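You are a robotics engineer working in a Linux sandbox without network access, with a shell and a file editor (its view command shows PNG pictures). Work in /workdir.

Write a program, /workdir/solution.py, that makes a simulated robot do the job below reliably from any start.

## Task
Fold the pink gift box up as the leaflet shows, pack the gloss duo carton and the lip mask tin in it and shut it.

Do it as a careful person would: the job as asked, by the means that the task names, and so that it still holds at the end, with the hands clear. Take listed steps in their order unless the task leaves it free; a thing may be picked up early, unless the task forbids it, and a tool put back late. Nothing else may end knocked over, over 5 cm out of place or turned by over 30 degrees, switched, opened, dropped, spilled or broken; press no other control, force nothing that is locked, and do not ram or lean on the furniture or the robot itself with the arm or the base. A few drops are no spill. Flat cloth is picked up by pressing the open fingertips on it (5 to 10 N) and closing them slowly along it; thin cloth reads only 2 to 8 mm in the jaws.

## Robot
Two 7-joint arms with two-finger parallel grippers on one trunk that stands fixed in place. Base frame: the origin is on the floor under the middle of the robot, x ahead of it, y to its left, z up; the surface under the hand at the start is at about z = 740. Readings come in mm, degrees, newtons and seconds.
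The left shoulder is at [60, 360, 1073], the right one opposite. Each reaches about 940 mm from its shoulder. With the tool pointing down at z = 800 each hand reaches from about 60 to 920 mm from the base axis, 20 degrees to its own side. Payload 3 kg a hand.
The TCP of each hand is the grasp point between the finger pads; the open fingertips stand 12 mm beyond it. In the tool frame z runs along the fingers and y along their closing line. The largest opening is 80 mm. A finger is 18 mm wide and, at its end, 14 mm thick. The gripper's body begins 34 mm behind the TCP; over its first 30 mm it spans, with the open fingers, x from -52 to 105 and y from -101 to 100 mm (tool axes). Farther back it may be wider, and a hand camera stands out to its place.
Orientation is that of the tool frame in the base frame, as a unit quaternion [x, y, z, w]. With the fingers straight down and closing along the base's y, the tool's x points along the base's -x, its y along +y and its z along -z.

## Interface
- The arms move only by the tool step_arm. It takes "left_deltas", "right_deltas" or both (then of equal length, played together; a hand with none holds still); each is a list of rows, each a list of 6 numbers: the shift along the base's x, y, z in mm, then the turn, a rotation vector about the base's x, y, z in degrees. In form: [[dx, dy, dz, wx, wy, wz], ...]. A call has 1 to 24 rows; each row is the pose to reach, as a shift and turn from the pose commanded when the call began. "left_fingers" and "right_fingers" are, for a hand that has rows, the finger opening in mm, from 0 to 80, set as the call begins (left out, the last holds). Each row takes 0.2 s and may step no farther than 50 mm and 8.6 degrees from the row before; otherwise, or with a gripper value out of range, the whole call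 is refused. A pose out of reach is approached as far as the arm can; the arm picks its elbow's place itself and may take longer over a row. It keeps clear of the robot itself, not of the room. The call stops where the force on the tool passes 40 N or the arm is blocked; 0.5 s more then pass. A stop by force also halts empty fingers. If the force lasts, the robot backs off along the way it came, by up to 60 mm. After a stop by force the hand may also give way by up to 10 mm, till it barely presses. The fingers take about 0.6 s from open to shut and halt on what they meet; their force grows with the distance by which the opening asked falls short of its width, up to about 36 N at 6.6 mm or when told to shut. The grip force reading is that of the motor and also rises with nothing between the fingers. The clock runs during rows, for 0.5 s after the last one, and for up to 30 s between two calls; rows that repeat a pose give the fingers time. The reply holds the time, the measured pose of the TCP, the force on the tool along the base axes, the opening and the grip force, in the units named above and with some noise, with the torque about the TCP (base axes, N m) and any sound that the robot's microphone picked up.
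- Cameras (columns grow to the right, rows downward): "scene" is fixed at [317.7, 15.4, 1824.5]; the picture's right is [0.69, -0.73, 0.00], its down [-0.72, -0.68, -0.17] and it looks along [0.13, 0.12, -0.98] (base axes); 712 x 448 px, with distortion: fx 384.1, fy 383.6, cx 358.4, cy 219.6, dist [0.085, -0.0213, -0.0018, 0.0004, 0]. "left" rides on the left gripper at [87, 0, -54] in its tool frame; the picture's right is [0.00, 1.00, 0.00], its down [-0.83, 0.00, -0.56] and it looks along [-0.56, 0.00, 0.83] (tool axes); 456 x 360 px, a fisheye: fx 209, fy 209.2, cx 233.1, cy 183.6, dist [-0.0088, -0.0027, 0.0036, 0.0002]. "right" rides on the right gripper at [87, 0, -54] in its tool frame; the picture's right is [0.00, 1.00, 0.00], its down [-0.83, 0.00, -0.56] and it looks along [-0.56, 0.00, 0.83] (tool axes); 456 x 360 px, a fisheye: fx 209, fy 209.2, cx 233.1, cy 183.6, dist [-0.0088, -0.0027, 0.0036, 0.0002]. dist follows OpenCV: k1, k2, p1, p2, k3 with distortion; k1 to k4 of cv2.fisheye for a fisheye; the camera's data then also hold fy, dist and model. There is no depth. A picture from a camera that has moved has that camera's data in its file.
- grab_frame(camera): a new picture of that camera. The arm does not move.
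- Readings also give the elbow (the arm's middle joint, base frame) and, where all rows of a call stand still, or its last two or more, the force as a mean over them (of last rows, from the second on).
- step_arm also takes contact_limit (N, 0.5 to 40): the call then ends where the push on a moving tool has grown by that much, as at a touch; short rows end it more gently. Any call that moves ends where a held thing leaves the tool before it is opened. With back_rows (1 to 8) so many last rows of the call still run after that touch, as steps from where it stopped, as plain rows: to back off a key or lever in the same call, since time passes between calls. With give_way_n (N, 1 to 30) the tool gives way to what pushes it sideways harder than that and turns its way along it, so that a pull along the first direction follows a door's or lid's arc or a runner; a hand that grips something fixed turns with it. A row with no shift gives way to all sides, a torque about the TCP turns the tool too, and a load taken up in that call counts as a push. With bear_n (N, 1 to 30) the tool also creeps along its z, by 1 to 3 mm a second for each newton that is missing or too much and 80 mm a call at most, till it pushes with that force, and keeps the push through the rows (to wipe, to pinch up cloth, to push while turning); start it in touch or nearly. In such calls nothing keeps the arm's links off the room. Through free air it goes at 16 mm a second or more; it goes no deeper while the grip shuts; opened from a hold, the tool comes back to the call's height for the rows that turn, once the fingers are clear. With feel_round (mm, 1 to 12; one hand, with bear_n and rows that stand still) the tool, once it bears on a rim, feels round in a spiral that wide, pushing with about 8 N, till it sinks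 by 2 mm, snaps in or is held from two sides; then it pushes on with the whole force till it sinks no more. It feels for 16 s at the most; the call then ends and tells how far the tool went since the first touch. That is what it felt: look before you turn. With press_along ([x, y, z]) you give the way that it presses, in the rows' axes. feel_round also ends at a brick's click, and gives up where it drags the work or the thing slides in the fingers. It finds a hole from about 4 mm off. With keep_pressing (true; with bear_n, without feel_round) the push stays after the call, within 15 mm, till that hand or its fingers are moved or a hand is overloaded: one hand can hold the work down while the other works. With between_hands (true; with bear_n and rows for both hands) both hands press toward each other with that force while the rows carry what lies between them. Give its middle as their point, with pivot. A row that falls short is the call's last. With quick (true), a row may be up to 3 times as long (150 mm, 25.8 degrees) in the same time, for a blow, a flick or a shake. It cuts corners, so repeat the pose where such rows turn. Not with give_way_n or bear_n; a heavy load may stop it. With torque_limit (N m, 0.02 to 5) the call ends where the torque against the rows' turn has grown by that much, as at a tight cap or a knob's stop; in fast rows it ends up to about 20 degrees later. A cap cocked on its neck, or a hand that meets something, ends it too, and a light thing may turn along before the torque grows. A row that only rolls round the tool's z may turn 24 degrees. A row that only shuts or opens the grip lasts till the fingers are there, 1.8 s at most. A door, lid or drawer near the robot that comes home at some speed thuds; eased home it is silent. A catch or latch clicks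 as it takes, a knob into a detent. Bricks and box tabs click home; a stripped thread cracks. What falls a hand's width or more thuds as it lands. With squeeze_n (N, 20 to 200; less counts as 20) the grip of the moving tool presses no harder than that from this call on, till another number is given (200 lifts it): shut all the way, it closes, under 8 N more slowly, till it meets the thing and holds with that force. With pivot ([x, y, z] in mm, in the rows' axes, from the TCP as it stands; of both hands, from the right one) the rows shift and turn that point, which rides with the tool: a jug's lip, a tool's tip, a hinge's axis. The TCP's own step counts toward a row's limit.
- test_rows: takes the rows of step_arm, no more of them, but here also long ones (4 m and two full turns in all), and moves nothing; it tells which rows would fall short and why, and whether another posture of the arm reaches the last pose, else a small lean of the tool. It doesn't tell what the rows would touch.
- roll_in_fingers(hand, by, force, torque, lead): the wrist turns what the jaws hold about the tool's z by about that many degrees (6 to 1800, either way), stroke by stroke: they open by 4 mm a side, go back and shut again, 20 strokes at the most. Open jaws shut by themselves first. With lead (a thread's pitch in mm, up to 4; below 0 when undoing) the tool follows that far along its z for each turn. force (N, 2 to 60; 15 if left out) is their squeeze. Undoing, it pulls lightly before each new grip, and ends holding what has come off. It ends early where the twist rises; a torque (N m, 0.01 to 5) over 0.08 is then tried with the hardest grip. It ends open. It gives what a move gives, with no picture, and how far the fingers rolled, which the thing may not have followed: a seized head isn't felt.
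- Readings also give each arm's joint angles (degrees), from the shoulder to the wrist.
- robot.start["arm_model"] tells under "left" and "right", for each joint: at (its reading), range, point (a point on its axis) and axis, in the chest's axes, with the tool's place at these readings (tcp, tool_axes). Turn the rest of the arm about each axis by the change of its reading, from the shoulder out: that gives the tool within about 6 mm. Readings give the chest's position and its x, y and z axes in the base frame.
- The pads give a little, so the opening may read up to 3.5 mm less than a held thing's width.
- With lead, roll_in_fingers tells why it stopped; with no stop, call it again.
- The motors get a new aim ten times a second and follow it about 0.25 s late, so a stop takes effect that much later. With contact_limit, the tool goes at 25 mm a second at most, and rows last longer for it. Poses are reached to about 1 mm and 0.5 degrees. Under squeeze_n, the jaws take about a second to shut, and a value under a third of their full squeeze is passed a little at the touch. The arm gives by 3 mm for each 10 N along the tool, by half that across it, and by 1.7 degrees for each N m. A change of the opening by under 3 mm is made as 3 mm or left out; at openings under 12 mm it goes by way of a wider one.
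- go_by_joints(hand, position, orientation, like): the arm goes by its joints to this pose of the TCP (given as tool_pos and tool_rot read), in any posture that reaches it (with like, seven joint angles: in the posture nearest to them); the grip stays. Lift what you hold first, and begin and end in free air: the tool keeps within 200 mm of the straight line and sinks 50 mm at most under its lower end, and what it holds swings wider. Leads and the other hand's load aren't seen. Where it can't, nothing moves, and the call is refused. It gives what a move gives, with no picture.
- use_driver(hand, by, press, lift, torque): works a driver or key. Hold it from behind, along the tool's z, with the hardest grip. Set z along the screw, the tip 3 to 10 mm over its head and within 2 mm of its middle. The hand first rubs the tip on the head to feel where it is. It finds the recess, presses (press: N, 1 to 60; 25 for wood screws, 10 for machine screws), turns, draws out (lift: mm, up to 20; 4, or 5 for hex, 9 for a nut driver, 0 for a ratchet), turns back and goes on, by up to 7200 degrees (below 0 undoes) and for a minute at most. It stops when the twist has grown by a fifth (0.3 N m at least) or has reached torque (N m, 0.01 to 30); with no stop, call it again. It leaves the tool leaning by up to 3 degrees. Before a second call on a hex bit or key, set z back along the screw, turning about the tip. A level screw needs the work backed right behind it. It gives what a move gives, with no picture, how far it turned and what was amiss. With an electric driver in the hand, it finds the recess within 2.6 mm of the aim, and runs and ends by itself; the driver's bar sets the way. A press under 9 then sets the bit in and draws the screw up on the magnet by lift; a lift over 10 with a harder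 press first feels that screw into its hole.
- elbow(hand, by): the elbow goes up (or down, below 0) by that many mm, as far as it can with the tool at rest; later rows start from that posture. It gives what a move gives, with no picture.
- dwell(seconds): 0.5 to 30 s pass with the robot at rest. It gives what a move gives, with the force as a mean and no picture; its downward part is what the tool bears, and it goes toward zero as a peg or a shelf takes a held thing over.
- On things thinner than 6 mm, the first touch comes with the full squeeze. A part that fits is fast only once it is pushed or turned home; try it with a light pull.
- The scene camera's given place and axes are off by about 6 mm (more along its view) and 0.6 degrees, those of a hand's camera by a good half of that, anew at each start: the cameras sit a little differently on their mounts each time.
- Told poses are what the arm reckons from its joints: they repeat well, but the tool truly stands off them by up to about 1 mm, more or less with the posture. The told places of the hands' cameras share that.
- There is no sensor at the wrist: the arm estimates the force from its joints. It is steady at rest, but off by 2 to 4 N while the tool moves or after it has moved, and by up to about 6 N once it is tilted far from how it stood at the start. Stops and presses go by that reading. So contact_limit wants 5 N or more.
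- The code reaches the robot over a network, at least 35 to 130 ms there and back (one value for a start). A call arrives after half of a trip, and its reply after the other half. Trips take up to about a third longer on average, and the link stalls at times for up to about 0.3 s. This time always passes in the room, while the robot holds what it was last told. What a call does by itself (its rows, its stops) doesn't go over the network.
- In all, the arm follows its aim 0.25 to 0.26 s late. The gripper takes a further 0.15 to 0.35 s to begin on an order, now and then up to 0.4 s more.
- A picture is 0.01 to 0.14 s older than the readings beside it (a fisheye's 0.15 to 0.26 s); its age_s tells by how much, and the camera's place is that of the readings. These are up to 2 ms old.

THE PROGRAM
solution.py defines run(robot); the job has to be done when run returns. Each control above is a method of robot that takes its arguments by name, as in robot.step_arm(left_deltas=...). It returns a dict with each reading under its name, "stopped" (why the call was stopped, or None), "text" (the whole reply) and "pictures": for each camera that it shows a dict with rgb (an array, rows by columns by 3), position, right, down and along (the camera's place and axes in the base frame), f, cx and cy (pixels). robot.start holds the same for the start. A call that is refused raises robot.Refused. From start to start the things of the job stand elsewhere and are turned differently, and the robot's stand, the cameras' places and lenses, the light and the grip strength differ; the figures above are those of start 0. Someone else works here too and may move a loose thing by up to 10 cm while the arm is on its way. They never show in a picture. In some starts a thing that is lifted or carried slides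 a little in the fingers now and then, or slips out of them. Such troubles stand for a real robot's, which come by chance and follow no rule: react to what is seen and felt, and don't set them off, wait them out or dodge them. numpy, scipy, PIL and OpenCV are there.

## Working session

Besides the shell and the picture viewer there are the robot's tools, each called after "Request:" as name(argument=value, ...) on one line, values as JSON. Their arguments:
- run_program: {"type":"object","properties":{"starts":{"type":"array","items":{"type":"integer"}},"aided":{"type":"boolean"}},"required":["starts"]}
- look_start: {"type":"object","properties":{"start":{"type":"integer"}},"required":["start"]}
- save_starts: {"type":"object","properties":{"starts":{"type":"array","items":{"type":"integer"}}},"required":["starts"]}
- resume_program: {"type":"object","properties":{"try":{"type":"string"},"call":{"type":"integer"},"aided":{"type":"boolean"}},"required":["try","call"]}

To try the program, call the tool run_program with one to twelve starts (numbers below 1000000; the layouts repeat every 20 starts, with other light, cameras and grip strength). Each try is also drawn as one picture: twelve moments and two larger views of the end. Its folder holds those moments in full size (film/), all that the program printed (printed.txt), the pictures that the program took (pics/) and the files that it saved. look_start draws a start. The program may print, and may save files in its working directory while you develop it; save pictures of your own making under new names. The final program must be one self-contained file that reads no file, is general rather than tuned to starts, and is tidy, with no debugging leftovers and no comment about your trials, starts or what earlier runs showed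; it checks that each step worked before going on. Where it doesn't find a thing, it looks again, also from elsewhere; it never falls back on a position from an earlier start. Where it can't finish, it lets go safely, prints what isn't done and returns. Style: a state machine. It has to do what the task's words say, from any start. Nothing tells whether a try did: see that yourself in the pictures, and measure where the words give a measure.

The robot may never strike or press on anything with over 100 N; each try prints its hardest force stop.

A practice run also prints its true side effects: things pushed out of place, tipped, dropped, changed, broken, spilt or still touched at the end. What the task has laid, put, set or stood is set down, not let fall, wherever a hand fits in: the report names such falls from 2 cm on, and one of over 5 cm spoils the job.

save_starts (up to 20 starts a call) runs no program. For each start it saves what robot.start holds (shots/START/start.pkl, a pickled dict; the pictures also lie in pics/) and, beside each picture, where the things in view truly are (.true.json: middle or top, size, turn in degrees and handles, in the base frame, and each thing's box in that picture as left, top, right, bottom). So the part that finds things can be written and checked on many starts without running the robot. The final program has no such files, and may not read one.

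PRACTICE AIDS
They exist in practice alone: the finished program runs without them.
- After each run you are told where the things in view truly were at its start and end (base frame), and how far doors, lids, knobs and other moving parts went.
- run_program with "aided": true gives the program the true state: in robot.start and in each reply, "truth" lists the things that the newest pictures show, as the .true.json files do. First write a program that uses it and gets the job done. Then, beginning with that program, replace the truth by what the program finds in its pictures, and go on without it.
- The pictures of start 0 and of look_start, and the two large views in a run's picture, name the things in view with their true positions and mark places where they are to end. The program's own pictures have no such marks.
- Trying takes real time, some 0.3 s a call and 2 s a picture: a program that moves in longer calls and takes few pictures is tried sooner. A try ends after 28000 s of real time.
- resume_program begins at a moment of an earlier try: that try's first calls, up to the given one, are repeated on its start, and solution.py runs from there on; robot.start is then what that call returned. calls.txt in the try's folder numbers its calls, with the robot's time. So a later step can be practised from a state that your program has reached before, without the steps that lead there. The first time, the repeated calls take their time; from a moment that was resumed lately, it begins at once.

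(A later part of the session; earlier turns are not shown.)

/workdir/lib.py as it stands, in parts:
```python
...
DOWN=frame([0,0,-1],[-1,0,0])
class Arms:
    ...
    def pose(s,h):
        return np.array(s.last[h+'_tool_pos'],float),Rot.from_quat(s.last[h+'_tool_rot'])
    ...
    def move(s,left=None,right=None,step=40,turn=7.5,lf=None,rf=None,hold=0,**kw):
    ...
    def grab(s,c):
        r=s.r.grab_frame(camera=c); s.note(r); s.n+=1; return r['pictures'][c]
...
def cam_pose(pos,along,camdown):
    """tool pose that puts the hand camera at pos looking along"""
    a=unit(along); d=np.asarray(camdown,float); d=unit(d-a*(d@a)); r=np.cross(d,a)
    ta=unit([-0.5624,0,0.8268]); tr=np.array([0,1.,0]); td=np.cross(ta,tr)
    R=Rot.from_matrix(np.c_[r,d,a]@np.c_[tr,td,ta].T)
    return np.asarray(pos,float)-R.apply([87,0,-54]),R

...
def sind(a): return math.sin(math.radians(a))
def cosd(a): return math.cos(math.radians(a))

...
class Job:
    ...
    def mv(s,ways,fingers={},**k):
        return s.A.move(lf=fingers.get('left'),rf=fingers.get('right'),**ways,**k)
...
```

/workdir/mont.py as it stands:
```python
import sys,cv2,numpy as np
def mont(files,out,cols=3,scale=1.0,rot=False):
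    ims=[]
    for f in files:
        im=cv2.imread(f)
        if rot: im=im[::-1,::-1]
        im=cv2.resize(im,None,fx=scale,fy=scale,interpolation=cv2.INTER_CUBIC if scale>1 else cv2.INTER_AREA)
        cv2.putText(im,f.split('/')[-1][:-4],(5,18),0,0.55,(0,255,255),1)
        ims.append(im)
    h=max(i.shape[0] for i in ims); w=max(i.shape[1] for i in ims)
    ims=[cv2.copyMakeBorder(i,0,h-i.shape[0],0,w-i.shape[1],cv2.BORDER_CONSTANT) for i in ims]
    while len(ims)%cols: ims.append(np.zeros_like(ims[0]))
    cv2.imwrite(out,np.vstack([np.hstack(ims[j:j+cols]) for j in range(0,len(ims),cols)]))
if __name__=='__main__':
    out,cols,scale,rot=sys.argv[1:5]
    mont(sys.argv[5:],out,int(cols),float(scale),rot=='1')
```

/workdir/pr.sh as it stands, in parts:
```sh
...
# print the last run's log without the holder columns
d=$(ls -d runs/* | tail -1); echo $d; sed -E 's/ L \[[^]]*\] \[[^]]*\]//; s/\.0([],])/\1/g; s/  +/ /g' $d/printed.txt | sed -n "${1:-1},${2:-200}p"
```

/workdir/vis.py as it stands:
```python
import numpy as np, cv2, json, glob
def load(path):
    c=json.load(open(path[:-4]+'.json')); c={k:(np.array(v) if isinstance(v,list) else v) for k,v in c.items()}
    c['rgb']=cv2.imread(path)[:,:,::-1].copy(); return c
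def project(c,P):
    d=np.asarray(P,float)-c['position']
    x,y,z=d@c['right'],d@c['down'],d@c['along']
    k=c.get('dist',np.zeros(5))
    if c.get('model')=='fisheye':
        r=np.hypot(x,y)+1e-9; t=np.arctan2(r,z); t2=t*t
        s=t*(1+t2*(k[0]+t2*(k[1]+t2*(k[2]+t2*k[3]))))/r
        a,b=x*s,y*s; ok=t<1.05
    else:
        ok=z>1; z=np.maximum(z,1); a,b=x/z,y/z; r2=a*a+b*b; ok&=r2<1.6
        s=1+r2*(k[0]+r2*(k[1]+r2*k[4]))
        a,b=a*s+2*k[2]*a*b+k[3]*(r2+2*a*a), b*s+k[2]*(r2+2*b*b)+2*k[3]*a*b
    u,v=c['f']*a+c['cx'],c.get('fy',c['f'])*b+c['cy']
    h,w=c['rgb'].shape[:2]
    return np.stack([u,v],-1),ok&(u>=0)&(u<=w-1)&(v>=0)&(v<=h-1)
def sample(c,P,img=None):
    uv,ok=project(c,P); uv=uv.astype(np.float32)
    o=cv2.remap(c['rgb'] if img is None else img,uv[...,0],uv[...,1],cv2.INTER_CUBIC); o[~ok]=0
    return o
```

View /workdir/tmp/m.png

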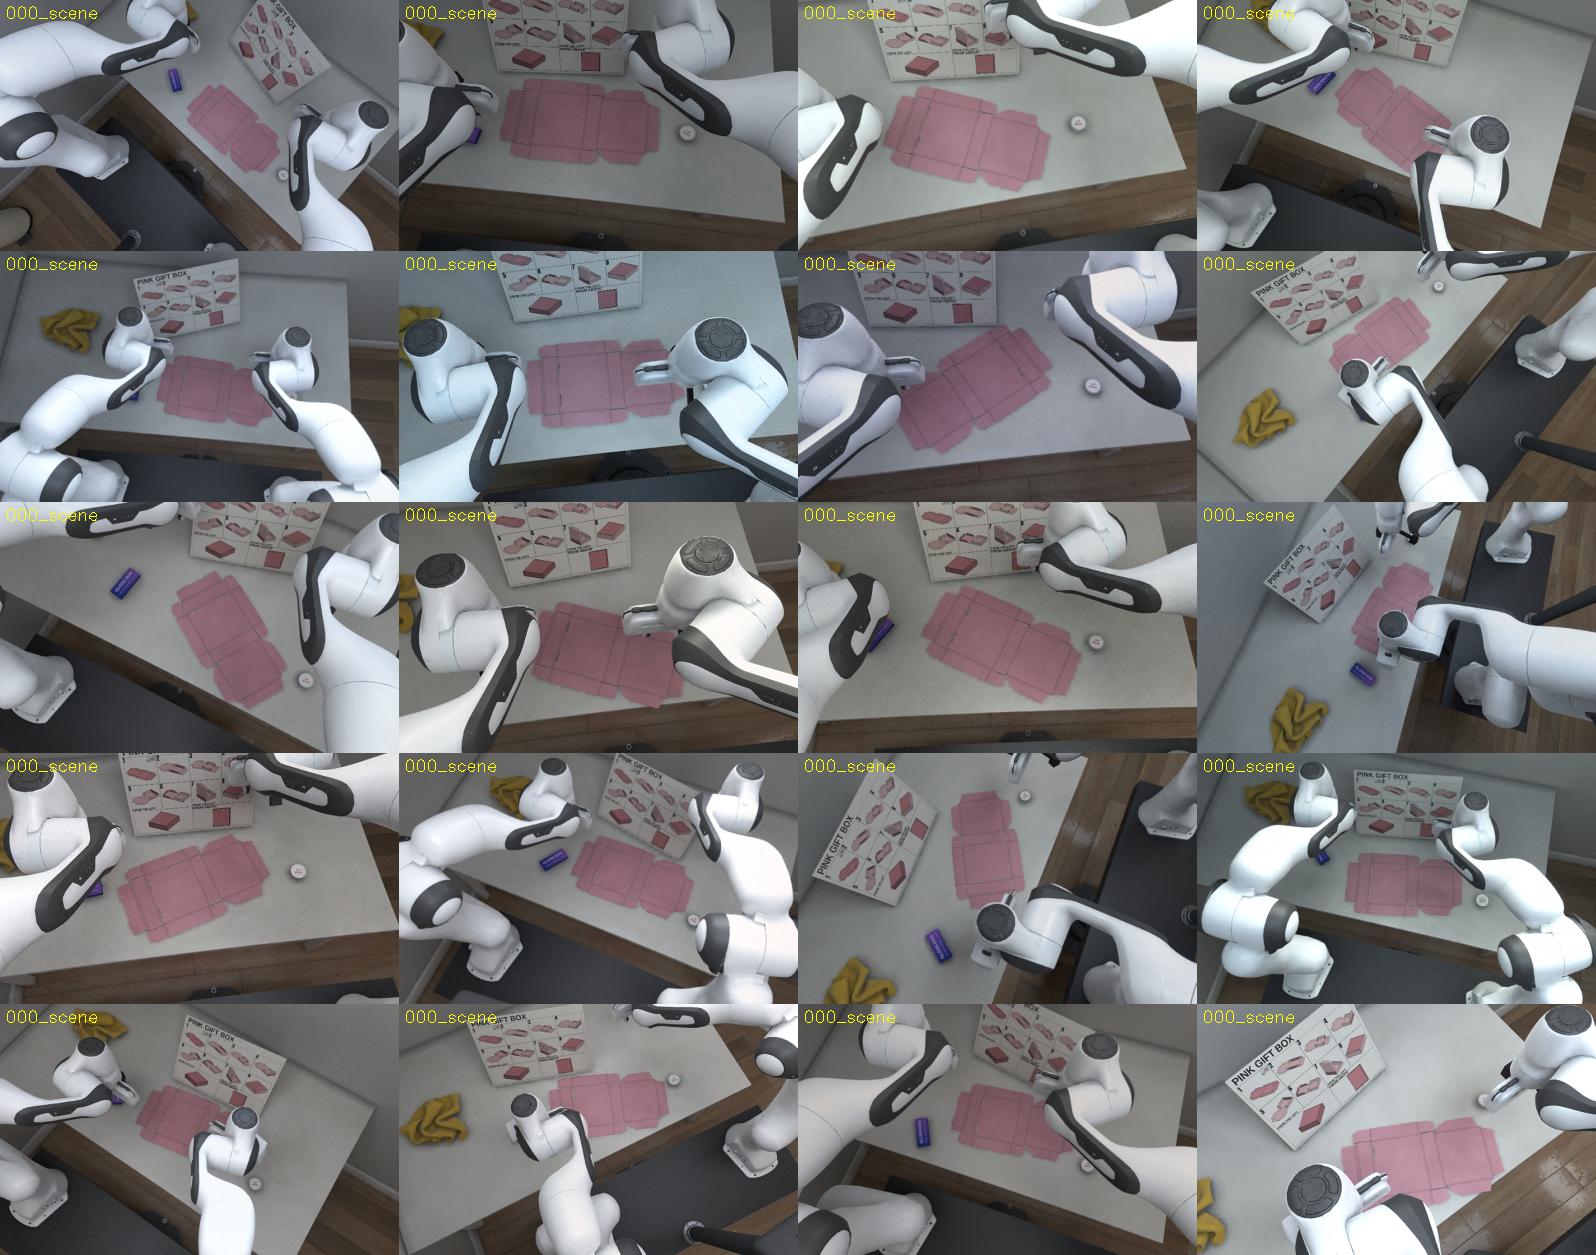

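```bash
cd /workdir; cat runs/030_start0/solution.py | tail -15; for r in 029 030 031; do sed -E 's/ L \[[^]]*\] \[[^]]*\]//; s/\.0([],])/\1/g; s/  +/ /g' runs/${r}_start0/printed.txt | cut -c1-200 | tail -$([ $r = 029 ] && echo 22 || echo 9); done; python - <<'EOF'
import pickle,numpy as np
from scipy.spatial.transform import Rotation as R
np.set_printoptions(precision=0,suppress=True,linewidth=200)
for s in range(20):
    d=pickle.load(open(f'shots/{s}/start.pkl','rb'))
    print(s,*[(np.array(d[h+'_tool_pos']),np.array(d[h+'_joint angles'])) for h in('left','right')])
print(d.keys()); print(d['arm_model']['left'])
print({k:(v if k!='rgb' else v.shape) for k,v in d['pictures']['left'].items()})
EOF
```

```text
    J.A.grab('scene'); J.A.grab(F); B=J.loc()
    N=('wall','front ear',' side')
    w=50
    P=lambda v,z,lean=35:B.home((0,v,z),lean,ay=w/2)
    J.mv({F:P(82,33)},step=4,hold=1); J.rep('v82',*N)
    w=42
    J.mv({F:P(83,34)},{F:w},hold=3); J.rep('w42',*N)
    for z,lean in ((34,25),(34,17),(34,10),(34,3),(30,0),(25,0),(20,0)):
        J.mv({F:P(83,z,lean)},step=4,turn=4,hold=1); J.rep(f'z{z} l{lean}',*N)
        if J.A.last['stopped']: return
    J.A.grab(F)
    for w in (34,28,22,16,10,4):
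        J.mv({F:P(84,20,0)},{F:w},hold=4); J.rep(f'w{w} {J.A.last[F+"_gripper_width"]}',*N)
    J.A.grab(F)
    J.mv({},{F:40},hold=4); J.up(F); J.rep('end'); J.A.grab(F); J.A.grab(L)
65 off lbear=85 lfear=85 lside=79 rbear=89 rfear=86 rside=83 | F [ 59.5 106.2 90.1] [-0.1 -0.1 1.2] [554, 77, 742] -178.0 0
68 nudged lside=83 rside=83 | F [118.4 50.1 75.8] [ 1.5 -0.3 1.6] [553, 78, 741] -177.0 0
70 ears lbear=85 lfear=85 lside=83 rbear=89 rfear=86 rside=83 | F [118.4 50.1 75.8] [ 1.5 -0.3 1.6] [553, 78, 741] -177.0 0
74 at lbear=85 lfear=85 lside=83 rbear=89 rfear=86 rside=83 | F [ 0.2 163.3 2.9] [-1.8 1.4 6.9] [553, 78, 741] -177.0 0
75 push lbear=85 lfear=85 lside=83 rbear=89 rfear=86 rside=83 | F [ 0.2 155.5 2.9] [-1.1 9.1 7.5] [553, 78, 741] -177.0 0
76 up lbear=85 lfear=85 lside=83 rbear=89 rfear=86 rside=83 | F [ -0. 154.9 3.1] [ 0.9 10.5 1.4] [553, 78, 741] -177.0 0
77 arc iwall=17 lbear=85 lfear=85 lside=83 rbear=89 rfear=86 rside=83 wtop=40 | F [ 0.2 134.1 47.7] [-0.5 7.3 6.2] [554, 76, 741] -178.0 0
78 off iwall=3 lbear=85 lfear=85 lside=83 rbear=89 rfear=86 rside=83 wtop=17 | F [ -0.1 172.9 84. ] [-0.4 0.1 1.5] [554, 76, 741] -178.0 0
81 50 bwall=-0 fwall=3 iwall=10 lfear=85 lside=83 rfear=86 rside=83 wtop=31 | F [ 0. 131. 37.1] [0. 4.3 2.5] [554, 77, 741] -178.0 0
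82 90 bwall=-0 fwall=8 iwall=15 lfear=85 lside=83 rfear=86 rside=83 wtop=58 | F [ 0.1 103.6 47.9] [-0.6 5.6 2.7] [554, 76, 741] -178.0 0
83 120 bwall=-0 fwall=7 iwall=14 lfear=85 lside=83 rfear=86 rside=83 wtop=96 | F [ 0. 83. 46.] [0.3 3.5 2.9] [554, 76, 741] -178.0 0
85 top bwall=-0 fwall=4 iwall=12 lfear=89 lside=83 rfear=89 rside=83 wtop=134 | F [ 0.1 67.3 31.9] [-0.1 3.8 2.9] [554, 76, 741] -178.0 0
86 off bwall=-0 fwall=1 iwall=5 lfear=85 lside=83 rfear=86 rside=83 wtop=77 | F [ -0.8 124.7 47.7] [ 1.8 -0.6 1.8] [554, 77, 741] -178.0 0
90 grip bwall=-0 fwall=0 iwall=6 lfear=85 lside=83 rfear=86 rside=83 wtop=76 | F [ -0.6 128. 14.9] [ 1. -2.2 1.2] [554, 77, 742] -178.0 0
2.6
93 carried bwall=0 fwall=84 iwall=-3 lfear=88 lside=82 rfear=89 rside=83 wtop=37 | F [ 0.4 78. 58. ] [1. 4.2 0. ] [554, 76, 742] -178.0 0
95 off bwall=-0 fwall=45 iwall=3 lfear=85 lside=82 rfear=86 rside=83 wtop=60 | F [ 0. 109.4 111.3] [0.8 0.6 0.5] [554, 76, 741] -178.0 0
98 v125 bwall=-0 fwall=56 iwall=4 lfear=85 lside=82 rfear=86 rside=83 wtop=80 | F [ -0.4 104.9 47.2] [ 1.9 -0.3 2. ] [554, 76, 741] -178.0 0
99 v110 bwall=-0 fwall=60 iwall=5 lfear=85 lside=82 rfear=86 rside=83 wtop=87 | F [-0.6 88.9 47.5] [0.5 0.2 1.8] [554, 76, 741] -178.0 0
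100 v98 bwall=-0 fwall=65 iwall=5 lfear=90 lside=82 rfear=88 rside=83 wtop=89 | F [-0.1 77.2 47. ] [-0.2 1.3 1.4] [554, 76, 741] -178.0 0
101 v90 bwall=-0 fwall=75 iwall=5 lfear=93 lside=82 rfear=92 rside=83 wtop=82 | F [-0.4 70.8 47.3] [0.6 4.2 1.9] [554, 76, 741] -178.0 0
102 v84 bwall=-0 fwall=84 iwall=4 lfear=98 lside=82 rfear=97 rside=83 wtop=74 | F [ 0.1 65.2 47.5] [2.4 5.5 1.5] [554, 76, 741] -178.0 0
STOP stopped in row 3 (left hand): the held thing left the tool; the commanded pose is now the measured one
14 w28 26.6 bwall=0 fwall=91 iwall=46 lfear=92 lside=92 rfear=92 rside=92 wtop=99 | F [ 0.2 69.1 20.6] [0.2 0.4 1. ] [554, 76, 742] -178.0 0
 # 15 ['stopped in row 3 (left hand): the held thing left the tool; the commanded pose is now the measured one']
STOP stopped in row 3 (left hand): the held thing left the tool; the commanded pose is now the measured one
15 w22 21.6 bwall=-0 fwall=90 iwall=55 lfear=91 lside=92 rfear=91 rside=92 wtop=99 | F [ 0.3 72. 20.8] [ 0.2 -0.1 1.3] [554, 76, 741] -178.0 0
16 w16 19.8 bwall=0 fwall=90 iwall=59 lfear=90 lside=92 rfear=90 rside=92 wtop=98 | F [ 0.3 76. 20.9] [0.8 0.2 4. ] [554, 79, 741] -178.0 0
17 w10 18.3 bwall=0 fwall=89 iwall=65 lfear=90 lside=90 rfear=90 rside=90 wtop=94 | F [ 0.7 78.7 21.6] [0.6 0.5 4.2] [554, 80, 742] -178.0 0
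18 w4 18.3 bwall=0 fwall=89 iwall=66 lfear=90 lside=90 rfear=90 rside=90 wtop=94 | F [ 0.6 81.2 21.5] [ 0.3 -1.6 3.9] [554, 83, 742] -178.0 0
21 end fwall=52 iwall=37 lbear=85 lfear=85 lside=84 rbear=89 rfear=86 rside=89 wtop=74 | F [ 0.2 82.7 99.7] [-0.2 0.7 0.7] [554, 85, 742] -178.0 0
4 w26 w=26.6 g=2.6 bwall=-0 fwall=90 iwall=48 lfear=91 lside=92 rfear=91 rside=92 wtop=99 | F [-1.3 69.5 18.7] [-1.4 -2.2 4.5] [554, 76, 741] -178.0 0
5 z15 w=26.8 g=2.7 bwall=-0 fwall=91 iwall=51 lfear=90 lside=92 rfear=90 rside=92 wtop=99 | F [-0.6 69.4 15. ] [0.9 0.7 7.5] [554, 76, 741] -178.0 0
6 z10 w=26.6 g=2.8 bwall=-0 fwall=90 iwall=55 lfear=90 lside=92 rfear=90 rside=92 wtop=99 | F [-0.6 69.6 9.7] [0.8 0.1 5.9] [554, 76, 741] -178.0 0
7 z6 w=27.3 g=4.7 bwall=-0 fwall=90 iwall=56 lfear=90 lside=92 rfear=90 rside=92 wtop=99 | F [-0.1 69.3 7.2] [-1.2 1. 10.5] [554, 76, 741] -178.0 0
8 shift w=27.5 g=4.8 bwall=-0 fwall=90 iwall=57 lfear=90 lside=92 rfear=90 rside=92 wtop=98 | F [-0.4 70.3 7. ] [ 1. -11.3 7.7] [554, 77, 741] -178.0 0
9 shut w=9.0 g=35.4 bwall=-0 fwall=90 iwall=109 lfear=90 lside=88 rfear=90 rside=88 wtop=71 | F [-0. 78.4 8.1] [-2. 7.8 14.1] [554, 76, 741] -178.0 0
10 dwell w=9.0 g=36.1 bwall=-0 fwall=90 iwall=108 lfear=90 lside=88 rfear=90 rside=88 wtop=72 | F [ 0.1 78.4 8.1] [-2.7 8. 12.5] [554, 76, 741] -178.0 0
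 # 12 ['heard: click, click']
13 end w=40.0 g=0.1 bwall=-0 fwall=89 iwall=98 lfear=90 lside=89 rfear=90 rside=89 wtop=81 | F [-0.4 75.2 83.8] [ 0.7 0.4 -0.2] [554, 76, 741] -178.0 0
0 (array([ 584.,  381., 1069.]), array([ -2.,  -4.,  -0., 123.,   0.,  60.,  -2.])) (array([ 669., -205., 1031.]), array([ 10.,  16.,   5., 104.,  -2.,  61.,  15.]))
1 (array([ 428.,  335., 1053.]), array([  3., -31.,   1., 152.,   1.,  59.,   3.])) (array([ 612., -112., 1017.]), array([ 18.,  13.,   6., 110.,  -2.,  57.,  25.]))
2 (array([485., 421., 992.]), array([-10., -14.,   2., 147.,   1.,  47.,  -9.])) (array([ 648.,  -43., 1047.]), array([24., 22.,  6., 92., -2., 66., 30.]))
3 (array([ 656.,  178., 1043.]), array([ 13.,  14.,   5., 104.,  -1.,  62.,  18.])) (array([ 476., -238., 1035.]), array([  8., -17.,   8., 143.,   3.,  54.,  14.]))
4 (array([ 502.,  217., 1022.]), array([ 12., -11.,   6., 138.,   2.,  52.,  17.])) (array([ 487., -248., 1012.]), array([  7., -14.,   8., 143.,   2.,  50.,  13.]))
5 (array([477., 396., 993.]), array([ -7., -16.,   2., 149.,   1.,  47.,  -6.])) (array([ 407.,  -55., 1058.]), array([ 35., -14.,   6., 136.,   2.,  58.,  40.]))
6 (array([ 493.,  178., 1027.]), array([ 16., -10.,   6., 137.,   1.,  53.,  22.])) (array([ 583., -287., 1078.]), array([  5.,  -4.,   3., 122.,   0.,  62.,   8.]))
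7 (array([ 490.,  249., 1007.]), array([  8., -13.,   7., 143.,   2.,  50.,  13.])) (array([ 576., -214., 1059.]), array([ 12.,  -1.,   4., 122.,   0.,  59.,  16.]))
8 (array([ 646.,  195., 1042.]), array([ 11.,  12.,   5., 107.,  -1.,  61.,  17.])) (array([ 616., -306., 1071.]), array([  5.,   2.,   0., 116.,   0.,  62.,   6.]))
9 (array([ 452.,  337., 1046.]), array([  2., -26.,   1., 149.,   1.,  57.,   3.])) (array([ 409.,  -40., 1081.]), array([ 37., -13.,   6., 132.,   2.,  62.,  41.]))
10 (array([ 460.,  490., 1003.]), array([-19., -17.,   1., 148.,   0.,  49., -18.])) (array([598., -21., 980.]), array([ 28.,  20.,   5., 105.,  -2.,  55.,  33.]))
11 (array([420., 333., 980.]), array([  1., -26.,   4., 159.,   2.,  46.,   2.])) (array([555., -61., 974.]), array([ 27.,  12.,   4., 119.,  -1.,  50.,  32.]))
12 (array([ 516.,  316., 1029.]), array([  1., -12.,   5., 139.,   1.,  53.,   5.])) (array([ 678., -158., 1019.]), array([14., 20.,  5., 99., -2., 61., 19.]))
13 (array([ 485.,  248., 1041.]), array([  6., -17.,   8., 141.,   3.,  55.,  12.])) (array([ 651., -237., 1051.]), array([  7.,  11.,   5., 108.,  -1.,  62.,  12.]))
14 (array([463., 347., 999.]), array([  2., -19.,   0., 151.,   0.,  49.,   2.])) (array([ 591., -169., 1023.]), array([ 15.,   6.,   4., 119.,  -0.,  56.,  20.]))
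15 (array([ 552.,  372., 1018.]), array([ -1.,  -6.,   0., 134.,   0.,  52.,  -1.])) (array([583., -98., 988.]), array([ 23.,  12.,   4., 116.,  -1.,  52.,  27.]))
16 (array([ 452.,  264., 1019.]), array([  6., -21.,   7., 149.,   3.,  52.,  11.])) (array([ 520., -183.,  987.]), array([ 17.,  -3.,   4., 136.,   0.,  47.,  21.]))
17 (array([387., 343., 994.]), array([ -1., -34.,   4., 164.,   3.,  51.,   1.])) (array([ 640., -153.,  988.]), array([ 15.,  16.,   5., 110.,  -2.,  54.,  21.]))
18 (array([ 493.,  399., 1083.]), array([ -5., -20.,  -0., 138.,  -0.,  62.,  -5.])) (array([ 517.,  -22., 1053.]), array([ 32.,   4.,   4., 116.,  -0.,  60.,  37.]))
19 (array([ 518.,  261., 1072.]), array([  6., -13.,   6., 133.,   2.,  60.,  11.])) (array([ 538., -235., 1012.]), array([  9.,  -5.,   5., 134.,   1.,  51.,  14.]))
dict_keys(['stopped', 'text', 'clock', 'left_tool_pos', 'left_tool_rot', 'left_force', 'left_moment', 'left_gripper_width', 'left_grasp_force', 'left_joint angles', 'left_elbow', 'right_tool_pos', 'right_tool_rot', 'right_force', 'right_moment', 'right_gripper_width', 'right_grasp_force', 'right_joint angles', 'right_elbow', 'chest position', 'chest axes', 'pictures', 'arm_model'])
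{'at': [6.22, -13.43, 5.66, 133.27, 1.55, 60.09, 11.05], 'range': [[-164.0, 164.0], [-99.0, 99.0], [-164.0, 164.0], [6.0, 174.0], [-164.0, 164.0], [-33.0, 179.0], [-209.0, 119.0]], 'point': [[60.0, 360.0, 0.0], [60.0, 360.0, 0.0], [-13.0, 368.0, 307.4], [65.5, 351.2, 326.4], [432.3, 277.9, 206.5], [432.3, 277.9, 206.5], [518.7, 261.1, 99.6]], 'axis': [[0.0, 0.0, -1.0], [0.1083, 0.9941, 0.0], [0.2309, -0.0252, -0.9727], [0.2033, 0.9789, 0.0229], [-0.8511, 0.1651, 0.4984], [0.1901, 0.9818, -0.0006], [-0.0002, 0.0006, 1.0]], 'slides': [False, False, False, False, False, False, False], 'tcp': [518.7, 261.0, -0.4], 'tool_axes': [[-1.0, -0.0016, -0.0002], [-0.0016, 1.0, -0.0006], [0.0002, -0.0006, -1.0]]}
{'position': array([ 432.,  261., 1125.]), 'right': array([-0.,  1., -0.]), 'down': array([1., 0., 1.]), 'along': array([ 1., -0., -1.]), 'f': 209.0, 'cx': 233.1, 'cy': 183.6, 'fy': 209.2, 'dist': array([-0., -0.,  0.,  0.]), 'model': 'fisheye', 'age_s': 0.204, 'rgb': (360, 456, 3)}
```

```bash
cd /workdir; cat > solution.py <<'EOF'
import sys, os
sys.path.insert(0,'/workdir')
from lib import *
def run(robot):
    A=Arms(robot); out={}
    def shot(tag,h):
        p=A.grab(h); out[tag+'_'+h]=dict(p,tool=A.pose(h),other=A.pose('left' if h=='right' else 'right'),w=A.last[h+'_gripper_width'],wo=A.last[('left' if h=='right' else 'right')+'_gripper_width'])
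    V=lambda y,s:cam_pose((370,y,1180),(sind(15),0,-cosd(15)),(1,0,0))
    A.move(left=V(290,1),right=V(-250,-1),lf=0,rf=0,hold=2)
    shot('survey','left'); shot('survey','right')
    A.grab('scene')
    out['truth']=dict(A.truth)
    c=A.truth['gloss duo carton']['centre']; t=A.truth['lip mask tin']['centre']
    A.move(left=(np.array([c[0],c[1],870.]),DOWN),right=(np.array([t[0],t[1],870.]),DOWN),lf=80,rf=80,hold=2)
    shot('near','left'); shot('near','right')
    out['truth2']=dict(A.truth)
    pickle.dump(out,open('data.pkl','wb'))
EOF
```

```text
(no output)
```

Request:
run_program(starts=[113], aided=true)

```text
start 113: the program ran to its end; ended at 5 s after 7 calls; force stops 0; side effects: none; picture: runs/048_start113/film.png
truly, at the start (base frame, mm): pink gift box middle [504.0, 50.0, 741.0], turned -179.0 degrees; gloss duo carton middle [447.0, 317.0, 749.0], turned -33.0 degrees; pink gift box inside top [504.0, 48.0, 743.0], turned -179.0 degrees; lip mask tin middle [417.0, -308.0, 749.0], turned -103.0 degrees; pink gift box left lid wing middle [612.0, -155.0, 741.0], turned to 0.0 degrees (shut 90.0, open 0.0); pink gift box lid flap middle [509.0, -248.0, 741.0], turned to 0.0 degrees (shut 90.0, open 0.0); pink gift box lid middle [508.0, -153.0, 741.0], turned to 0.0 degrees (shut 90.0, open 0.0); pink gift box left back ear middle [620.0, -52.0, 741.0], turned to 0.0 degrees (shut 90.0, open 0.0); gift box leaflet middle [782.0, 11.0, 873.0], turned -101.0 degrees; pink gift box back wall middle [506.0, -54.0, 741.0], turned to -0.0 degrees (shut 90.0, open 0.0); pink gift box inner wall middle [502.0, 205.0, 741.0], turned to 0.0 degrees (shut 90.0, open 0.0); pink gift box right lid wing middle [403.0, -158.0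, 741.0], turned to 0.0 degrees (shut 90.0, open 0.0); pink gift box wall top middle [503.0, 180.0, 741.0], turned to -0.0 degrees (shut 90.0, open 0.0); pink gift box front wall middle [503.0, 154.0, 741.0], turned to -0.0 degrees (shut 90.0, open 0.0); pink gift box left side middle [619.0, 52.0, 741.0], turned to 0.0 degrees (shut 90.0, open 0.0); pink gift box left front ear middle [617.0, 158.0, 741.0], turned to -0.0 degrees (shut 90.0, open 0.0)
truly, at the end (base frame, mm): pink gift box middle [504.0, 50.0, 741.0], turned -179.0 degrees; gloss duo carton middle [447.0, 317.0, 749.0], turned -33.0 degrees; pink gift box inside top [504.0, 48.0, 743.0], turned -179.0 degrees; lip mask tin middle [417.0, -308.0, 749.0], turned -103.0 degrees; pink gift box lid flap middle [509.0, -248.0, 741.0], turned to 0.0 degrees (shut 90.0, open 0.0); pink gift box inner wall middle [502.0, 205.0, 741.0], turned to 0.0 degrees (shut 90.0, open 0.0); pink gift box wall top middle [503.0, 180.0, 741.0], turned to -0.0 degrees (shut 90.0, open 0.0); pink gift box right lid wing middle [403.0, -158.0, 741.0], turned to 0.0 degrees (shut 90.0, open 0.0); pink gift box right front ear middle [389.0, 155.0, 741.0], turned to -0.0 degrees (shut 90.0, open 0.0); pink gift box front wall middle [503.0, 154.0, 741.0], turned to -0.0 degrees (shut 90.0, open 0.0); pink gift box lid middle [508.0, -153.0, 741.0], turned to 0.0 degrees (shut 90.0, open 0.0); pink gift box left front ear middle [617.0, 158.0, 741.0], turned to -0.0 degrees (shut 90.0, open 0.0); pink gift box left lid wing middle [612.0, -155.0, 741.0], turned to 0.0 degrees (shut 90.0, open 0.0); pink gift box right back ear middle [392.0, -56.0, 741.0], turned to 0.0 degrees (shut 90.0, open 0.0); pink gift box back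 wall middle [506.0, -54.0, 741.0], turned to -0.0 degrees (shut 90.0, open 0.0); pink gift box right side middle [390.0, 48.0, 741.0], turned to 0.0 degrees (shut 90.0, open 0.0)
truly, parts that move: pink gift box left lid wing turns from 90 (shut) to 0 (open) degrees: 0 at the start, 0 to 0 on the way, 0 at the end; pink gift box lid flap turns from 90 (shut) to 0 (open) degrees: 0 at the start, 0 to 0 on the way, 0 at the end; pink gift box lid turns from 90 (shut) to 0 (open) degrees: 0 at the start, 0 to 0 on the way, 0 at the end; pink gift box left back ear turns from 90 (shut) to 0 (open) degrees: 0 at the start, 0 to 0 on the way, 0 at the end; pink gift box back wall turns from 90 (shut) to 0 (open) degrees: -0 at the start, -0 to -0 on the way, -0 at the end; pink gift box inner wall turns from 90 (shut) to 0 (open) degrees: 0 at the start, 0 to 0 on the way, 0 at the end; pink gift box right lid wing turns from 90 (shut) to 0 (open) degrees: 0 at the start, 0 to 0 on the way, 0 at the end; pink gift box wall top turns from 90 (shut) to 0 (open) degrees: -0 at the start, -0 to -0 on the way, -0 at the end
```

```bash
cd /workdir; ls runs/048_start113 runs/048_start113/pics | grep -v json | tr '\n' ' '; p=runs/048_start113/pics; f=($(ls $p/*left.png $p/*right.png)); python mont.py tmp/m.png 2 1.5 1 ${f[1]} ${f[4]} ${f[2]} ${f[5]}
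```

```text
runs/048_start113: calls.txt data.pkl film film.png pics printed.txt solution.py  runs/048_start113/pics: 000_left.png 000_right.png 000_scene.png 002_left.png 003_right.png 004_scene.png 006_left.png 007_right.png 
```

View /workdir/tmp/m.png

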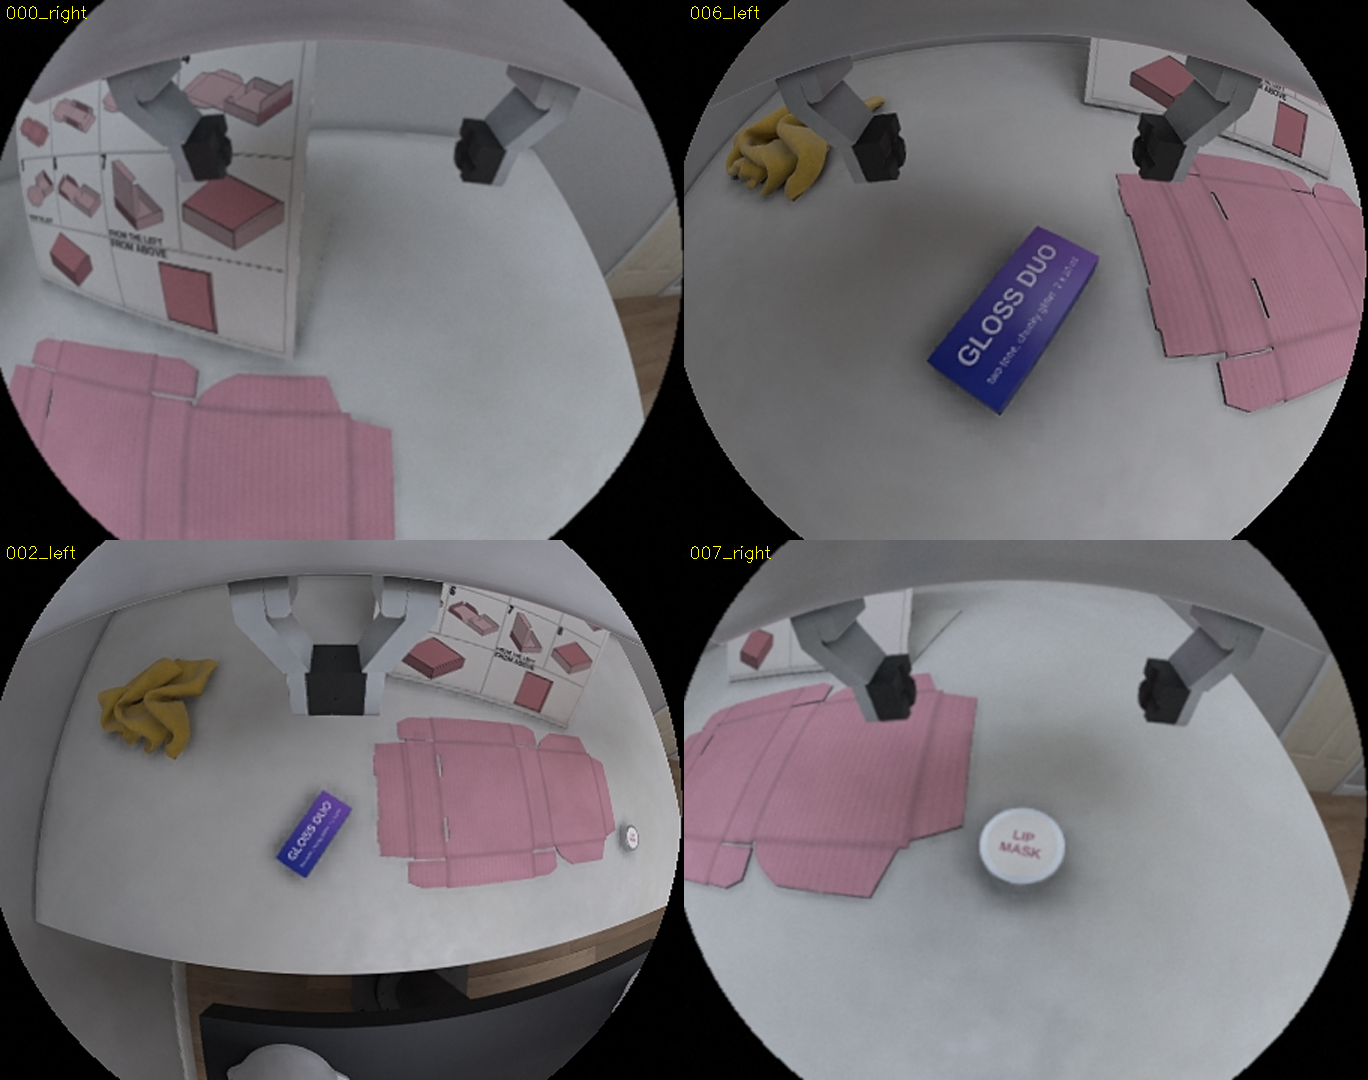

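```bash
cd /workdir; cat > solution.py <<'EOF'
import sys, os
sys.path.insert(0,'/workdir')
from lib import *
def run(robot):
    J=Job(robot); A=J.A; B=J.B; F,L=J.F,J.L; out={}
    def shot(tag,h):
        o='left' if h=='right' else 'right'
        p=A.grab(h); out[tag+'_'+h]=dict(p,tool=A.pose(h),other=A.pose(o),w=A.last[h+'_gripper_width'],wo=A.last[o+'_gripper_width'])
    V=lambda y,s:cam_pose((370,y,1180),(sind(15),0,-cosd(15)),(1,0,0))
    A.move(left=V(290,1),right=V(-250,-1),lf=0,rf=0,hold=2)
    shot('survey','left'); shot('survey','right')
    out['truth']=dict(A.truth)
    def C(uvz,tilt,dirn):
        d=np.array(dirn,float); return cam_pose(B.p(*uvz),B.M@(d*sind(tilt)+[0,0,-cosd(tilt)]),B.M@d)
    sets={'home':(C((-170,110,260),30,(1,0,0)),C((-170,-260,260),30,(1,0,0))),
          'std':(C((40,200,270),-11,(0,1,0)),C((-60,-340,270),-11,(0,-1,0))),
          'std2':(C((60,60,200),0,(0,1,0)),C((60,-220,200),0,(0,-1,0))),
          'std3':(C((-60,130,200),0,(0,1,0)),C((-60,-150,200),0,(0,-1,0))),
          'home2':(C((-120,110,300),20,(1,0,0)),C((-120,-260,300),20,(1,0,0))),
          'rev':(C((-40,230,270),30,(0,-1,0)),C((-40,-370,270),30,(0,1,0)))}
    for k,(f,l) in sets.items():
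        J.mv({F:f,L:l},{F:80,L:80},hold=2); shot(k,F); shot(k,L)
    out['truth2']=dict(A.truth)
    pickle.dump(out,open('data.pkl','wb'))
EOF
```

```text
(no output)
```

Request:
run_program(starts=[101,107,116], aided=true)

```text
start 101: the program ran to its end; ended at 21 s after 21 calls; force stops 0; side effects: none; picture: runs/049_start101/film.png
truly, at the start (base frame, mm): pink gift box middle [539.0, 162.0, 741.0], turned -180.0 degrees; gloss duo carton middle [461.0, 460.0, 749.0], turned -98.0 degrees; pink gift box inside top [539.0, 161.0, 743.0], turned -180.0 degrees; lip mask tin middle [531.0, -241.0, 749.0], turned -123.0 degrees; pink gift box right front ear middle [425.0, 268.0, 741.0], turned to -0.0 degrees (shut 90.0, open 0.0); pink gift box left lid wing middle [645.0, -43.0, 741.0], turned to 0.0 degrees (shut 90.0, open 0.0); pink gift box inner wall middle [539.0, 318.0, 741.0], turned to 0.0 degrees (shut 90.0, open 0.0); pink gift box lid flap middle [541.0, -135.0, 741.0], turned to 0.0 degrees (shut 90.0, open 0.0); pink gift box wall top middle [539.0, 293.0, 741.0], turned to -0.0 degrees (shut 90.0, open 0.0); pink gift box front wall middle [539.0, 267.0, 741.0], turned to -0.0 degrees (shut 90.0, open 0.0); pink gift box lid middle [541.0, -41.0, 741.0], turned to 0.0 degrees (shut 90.0, open 0.0); pink gift box right side middle [425.0, 162.0, 741.0], turned to 0.0 degrees (shut 90.0, open 0.0); pink gift box left back ear middle [654.0, 59.0, 741.0], turned to 0.0 degrees (shut 90.0, open 0.0); pink gift box back wall middle [540.0, 58.0, 741.0], turned to -0.0 degrees (shut 90.0, open 0.0); pink gift box right lid wing middle [436.0, -44.0, 741.0], turned to 0.0 degrees (shut 90.0, open 0.0); pink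 gift box left front ear middle [653.0, 270.0, 741.0], turned to -0.0 degrees (shut 90.0, open 0.0)
truly, at the end (base frame, mm): pink gift box middle [539.0, 162.0, 741.0], turned -180.0 degrees; gloss duo carton middle [461.0, 460.0, 749.0], turned -98.0 degrees; pink gift box inside top [539.0, 161.0, 743.0], turned -180.0 degrees; lip mask tin middle [531.0, -241.0, 749.0], turned -123.0 degrees; pink gift box inner wall middle [539.0, 318.0, 741.0], turned to 0.0 degrees (shut 90.0, open 0.0); pink gift box wall top middle [539.0, 293.0, 741.0], turned to -0.0 degrees (shut 90.0, open 0.0); pink gift box lid flap middle [541.0, -135.0, 741.0], turned to 0.0 degrees (shut 90.0, open 0.0); pink gift box front wall middle [539.0, 267.0, 741.0], turned to -0.0 degrees (shut 90.0, open 0.0); pink gift box right front ear middle [425.0, 268.0, 741.0], turned to -0.0 degrees (shut 90.0, open 0.0); pink gift box lid middle [541.0, -41.0, 741.0], turned to 0.0 degrees (shut 90.0, open 0.0); pink gift box right lid wing middle [436.0, -44.0, 741.0], turned to 0.0 degrees (shut 90.0, open 0.0); pink gift box left front ear middle [653.0, 270.0, 741.0], turned to -0.0 degrees (shut 90.0, open 0.0); pink gift box right side middle [425.0, 162.0, 741.0], turned to 0.0 degrees (shut 90.0, open 0.0); pink gift box left lid wing middle [645.0, -43.0, 741.0], turned to 0.0 degrees (shut 90.0, open 0.0); pink gift box back wall middle [540.0, 58.0, 741.0], turned to -0.0 degrees (shut 90.0, open 0.0); pink gift box right back ear middle [426.0, 58.0, 741.0], turned to 0.0 degrees (shut 90.0, open 0.0)
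truly, parts that move: pink gift box right front ear turns from 90 (shut) to 0 (open) degrees: -0 at the start, -0 to -0 on the way, -0 at the end; pink gift box left lid wing turns from 90 (shut) to 0 (open) degrees: 0 at the start, 0 to 0 on the way, 0 at the end; pink gift box inner wall turns from 90 (shut) to 0 (open) degrees: 0 at the start, 0 to 0 on the way, 0 at the end; pink gift box lid flap turns from 90 (shut) to 0 (open) degrees: 0 at the start, 0 to 0 on the way, 0 at the end; pink gift box wall top turns from 90 (shut) to 0 (open) degrees: -0 at the start, -0 to -0 on the way, -0 at the end; pink gift box front wall turns from 90 (shut) to 0 (open) degrees: -0 at the start, -0 to -0 on the way, -0 at the end; pink gift box lid turns from 90 (shut) to 0 (open) degrees: 0 at the start, 0 to 0 on the way, 0 at the end; pink gift box right side turns from 90 (shut) to 0 (open) degrees: 0 at the start, 0 to 0 on the way, 0 at the end

start 107: the program ran to its end; ended at 20 s after 21 calls; force stops 0; side effects: none; picture: runs/049_start107/film.png
truly, at the start (base frame, mm): pink gift box middle [613.0, -3.0, 741.0], turned -13.0 degrees; gloss duo carton middle [491.0, 360.0, 749.0], turned -19.0 degrees; pink gift box inside top [613.0, -2.0, 743.0], turned -13.0 degrees; lip mask tin middle [582.0, -324.0, 749.0], turned -105.0 degrees; pink gift box left lid wing middle [558.0, 221.0, 741.0], turned to 0.0 degrees (shut 90.0, open 0.0); pink gift box inner wall middle [578.0, -155.0, 741.0], turned to 0.0 degrees (shut 90.0, open 0.0); pink gift box wall top middle [583.0, -130.0, 741.0], turned to -0.0 degrees (shut 90.0, open 0.0); pink gift box left back ear middle [525.0, 123.0, 741.0], turned to 0.0 degrees (shut 90.0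, open 0.0); pink gift box front wall middle [589.0, -105.0, 741.0], turned to -0.0 degrees (shut 90.0, open 0.0); pink gift box lid middle [658.0, 195.0, 741.0], turned to 0.0 degrees (shut 90.0, open 0.0); pink gift box left front ear middle [477.0, -81.0, 741.0], turned to -0.0 degrees (shut 90.0, open 0.0); pink gift box lid flap middle [680.0, 287.0, 741.0], turned to 0.0 degrees (shut 90.0, open 0.0); pink gift box right front ear middle [700.0, -133.0, 741.0], turned to -0.0 degrees (shut 90.0, open 0.0); pink gift box back wall middle [636.0, 98.0, 741.0], turned to -0.0 degrees (shut 90.0, open 0.0); pink gift box left side middle [501.0, 23.0, 741.0], turned to 0.0 degrees (shut 90.0, open 0.0); pink gift box right lid wing middle [761.0, 174.0, 741.0], turned to 0.0 degrees (shut 90.0, open 0.0)
truly, at the end (base frame, mm): pink gift box middle [613.0, -3.0, 741.0], turned -13.0 degrees; gloss duo carton middle [491.0, 360.0, 749.0], turned -19.0 degrees; pink gift box inside top [613.0, -2.0, 743.0], turned -13.0 degrees; lip mask tin middle [582.0, -324.0, 749.0], turned -105.0 degrees; pink gift box inner wall middle [578.0, -155.0, 741.0], turned to 0.0 degrees (shut 90.0, open 0.0); pink gift box lid flap middle [680.0, 287.0, 741.0], turned to 0.0 degrees (shut 90.0, open 0.0); pink gift box wall top middle [583.0, -130.0, 741.0], turned to -0.0 degrees (shut 90.0, open 0.0); pink gift box front wall middle [589.0, -105.0, 741.0], turned to -0.0 degrees (shut 90.0, open 0.0); pink gift box left front ear middle [477.0, -81.0, 741.0], turned to -0.0 degrees (shut 90.0, open 0.0); pink gift box lid middle [658.0, 195.0, 741.0], turned to 0.0 degrees (shut 90.0, open 0.0); pink gift box left lid wing middle [558.0, 221.0, 741.0], turned to 0.0 degrees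 (shut 90.0, open 0.0); pink gift box right front ear middle [700.0, -133.0, 741.0], turned to -0.0 degrees (shut 90.0, open 0.0); pink gift box left side middle [501.0, 23.0, 741.0], turned to 0.0 degrees (shut 90.0, open 0.0); pink gift box right lid wing middle [761.0, 174.0, 741.0], turned to 0.0 degrees (shut 90.0, open 0.0); pink gift box back wall middle [636.0, 98.0, 741.0], turned to -0.0 degrees (shut 90.0, open 0.0); pink gift box left back ear middle [525.0, 123.0, 741.0], turned to 0.0 degrees (shut 90.0, open 0.0)
truly, parts that move: pink gift box left lid wing turns from 90 (shut) to 0 (open) degrees: 0 at the start, 0 to 0 on the way, 0 at the end; pink gift box inner wall turns from 90 (shut) to 0 (open) degrees: 0 at the start, 0 to 0 on the way, 0 at the end; pink gift box wall top turns from 90 (shut) to 0 (open) degrees: -0 at the start, -0 to -0 on the way, -0 at the end; pink gift box left back ear turns from 90 (shut) to 0 (open) degrees: 0 at the start, 0 to 0 on the way, 0 at the end; pink gift box front wall turns from 90 (shut) to 0 (open) degrees: -0 at the start, -0 to -0 on the way, -0 at the end; pink gift box lid turns from 90 (shut) to 0 (open) degrees: 0 at the start, 0 to 0 on the way, 0 at the end; pink gift box left front ear turns from 90 (shut) to 0 (open) degrees: -0 at the start, -0 to -0 on the way, -0 at the end; pink gift box lid flap turns from 90 (shut) to 0 (open) degrees: 0 at the start, 0 to 0 on the way, 0 at the end

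start 116: the program ran to its end; ended at 20 s after 21 calls; force stops 0; side effects: none; picture: runs/049_start116/film.png
truly, at the start (base frame, mm): pink gift box middle [577.0, 88.0, 741.0], turned -170.0 degrees; gloss duo carton middle [533.0, 395.0, 749.0], turned -150.0 degrees; pink gift box inside top [577.0, 86.0, 743.0], turned -170.0 degrees; lip mask tin middle [514.0, -310.0, 749.0], turned -65.0 degrees; pink gift box right lid wing middle [511.0, -134.0, 741.0], turned to 0.0 degrees (shut 90.0, open 0.0); pink gift box lid flap middle [630.0, -205.0, 741.0], turned to 0.0 degrees (shut 90.0, open 0.0); pink gift box lid middle [613.0, -112.0, 741.0], turned to 0.0 degrees (shut 90.0, open 0.0); pink gift box right back ear middle [483.0, -35.0, 741.0], turned to 0.0 degrees (shut 90.0, open 0.0); pink gift box back wall middle [595.0, -15.0, 741.0], turned to -0.0 degrees (shut 90.0, open 0.0); pink gift box inner wall middle [549.0, 241.0, 741.0], turned to 0.0 degrees (shut 90.0, open 0.0); pink gift box wall top middle [553.0, 216.0, 741.0], turned to -0.0 degrees (shut 90.0, open 0.0); pink gift box right front ear middle [445.0, 172.0, 741.0], turned to -0.0 degrees (shut 90.0, open 0.0); pink gift box front wall middle [558.0, 190.0, 741.0], turned to -0.0 degrees (shut 90.0, open 0.0); pink gift box left lid wing middle [716.0, -96.0, 741.0], turned to 0.0 degrees (shut 90.0, open 0.0); pink gift box right side middle [464.0, 67.0, 741.0], turned to 0.0 degrees (shut 90.0, open 0.0); pink gift box left back ear middle [707.0, 6.0, 741.0], turned to 0.0 degrees (shut 90.0, open 0.0)
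truly, at the end (base frame, mm): pink gift box middle [577.0, 88.0, 741.0], turned -170.0 degrees; gloss duo carton middle [533.0, 395.0, 749.0], turned -150.0 degrees; pink gift box inside top [577.0, 86.0, 743.0], turned -170.0 degrees; lip mask tin middle [514.0, -310.0, 749.0], turned -65.0 degrees; pink gift box inner wall middle [549.0, 241.0, 741.0], turned to 0.0 degrees (shut 90.0, open 0.0); pink gift box wall top middle [553.0, 216.0, 741.0], turned to -0.0 degrees (shut 90.0, open 0.0); pink gift box lid flap middle [630.0, -205.0, 741.0], turned to 0.0 degrees (shut 90.0, open 0.0); pink gift box front wall middle [558.0, 190.0, 741.0], turned to -0.0 degrees (shut 90.0, open 0.0); pink gift box right front ear middle [445.0, 172.0, 741.0], turned to -0.0 degrees (shut 90.0, open 0.0); pink gift box lid middle [613.0, -112.0, 741.0], turned to 0.0 degrees (shut 90.0, open 0.0); pink gift box right lid wing middle [511.0, -134.0, 741.0], turned to 0.0 degrees (shut 90.0, open 0.0); pink gift box left front ear middle [669.0, 213.0, 741.0], turned to -0.0 degrees (shut 90.0, open 0.0); pink gift box right side middle [464.0, 67.0, 741.0], turned to 0.0 degrees (shut 90.0, open 0.0); pink gift box left lid wing middle [716.0, -96.0, 741.0], turned to 0.0 degrees (shut 90.0, open 0.0); pink gift box back wall middle [595.0, -15.0, 741.0], turned to -0.0 degrees (shut 90.0, open 0.0); pink gift box right back ear middle [483.0, -35.0, 741.0], turned to 0.0 degrees (shut 90.0, open 0.0)
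truly, parts that move: pink gift box right lid wing turns from 90 (shut) to 0 (open) degrees: 0 at the start, 0 to 0 on the way, 0 at the end; pink gift box lid flap turns from 90 (shut) to 0 (open) degrees: 0 at the start, 0 to 0 on the way, 0 at the end; pink gift box lid turns from 90 (shut) to 0 (open) degrees: 0 at the start, 0 to 0 on the way, 0 at the end; pink gift box right back ear turns from 90 (shut) to 0 (open) degrees: 0 at the start, 0 to 0 on the way, 0 at the end; pink gift box back wall turns from 90 (shut) to 0 (open) degrees: -0 at the start, -0 to -0 on the way, -0 at the end; pink gift box inner wall turns from 90 (shut) to 0 (open) degrees: 0 at the start, 0 to 0 on the way, 0 at the end; pink gift box wall top turns from 90 (shut) to 0 (open) degrees: -0 at the start, -0 to -0 on the way, -0 at the end; pink gift box right front ear turns from 90 (shut) to 0 (open) degrees: -0 at the start, -0 to -0 on the way, -0 at the end
```

```bash
cd /workdir; cat > t_rect.py <<'EOF'
import pickle,numpy as np,cv2,sys,math
from vis import *
D=pickle.load(open('runs/049_start101/data.pkl','rb'))
b=D['truth2']['pink gift box']; a=math.radians(b['yaw']+180); v=np.array([-math.sin(a),math.cos(a),0]); u=np.array([v[1],-v[0],0]); c=np.array(b['centre'][:2]+[742.6])
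def rect(k,v0,v1,u0,u1,s=5):
    V,U=np.meshgrid(np.arange(v1,v0,-1/s),np.arange(u1,u0,-1/s))
    im=sample(D[k],c+U[...,None]*u+V[...,None]*v)[:,:,::-1].copy()
    for x in range(int(np.ceil(v0/20)*20),v1,20):
        X=int((v1-x)*s); cv2.line(im,(X,0),(X,8),(0,255,255),1); cv2.putText(im,str(x),(X-12,22),0,0.4,(0,255,255))
    for y in range(int(np.ceil(u0/20)*20),u1,20):
        Y=int((u1-y)*s); cv2.line(im,(0,Y),(8,Y),(0,255,255),1); cv2.putText(im,str(y),(10,Y+4),0,0.4,(0,255,255))
    return im
cv2.imwrite('tmp/m.png',np.vstack([rect('std2_left',-130,190,10,150),rect('std2_right',-330,-10,10,150)]))
EOF
python t_rect.py
```

```text
(no output)
```

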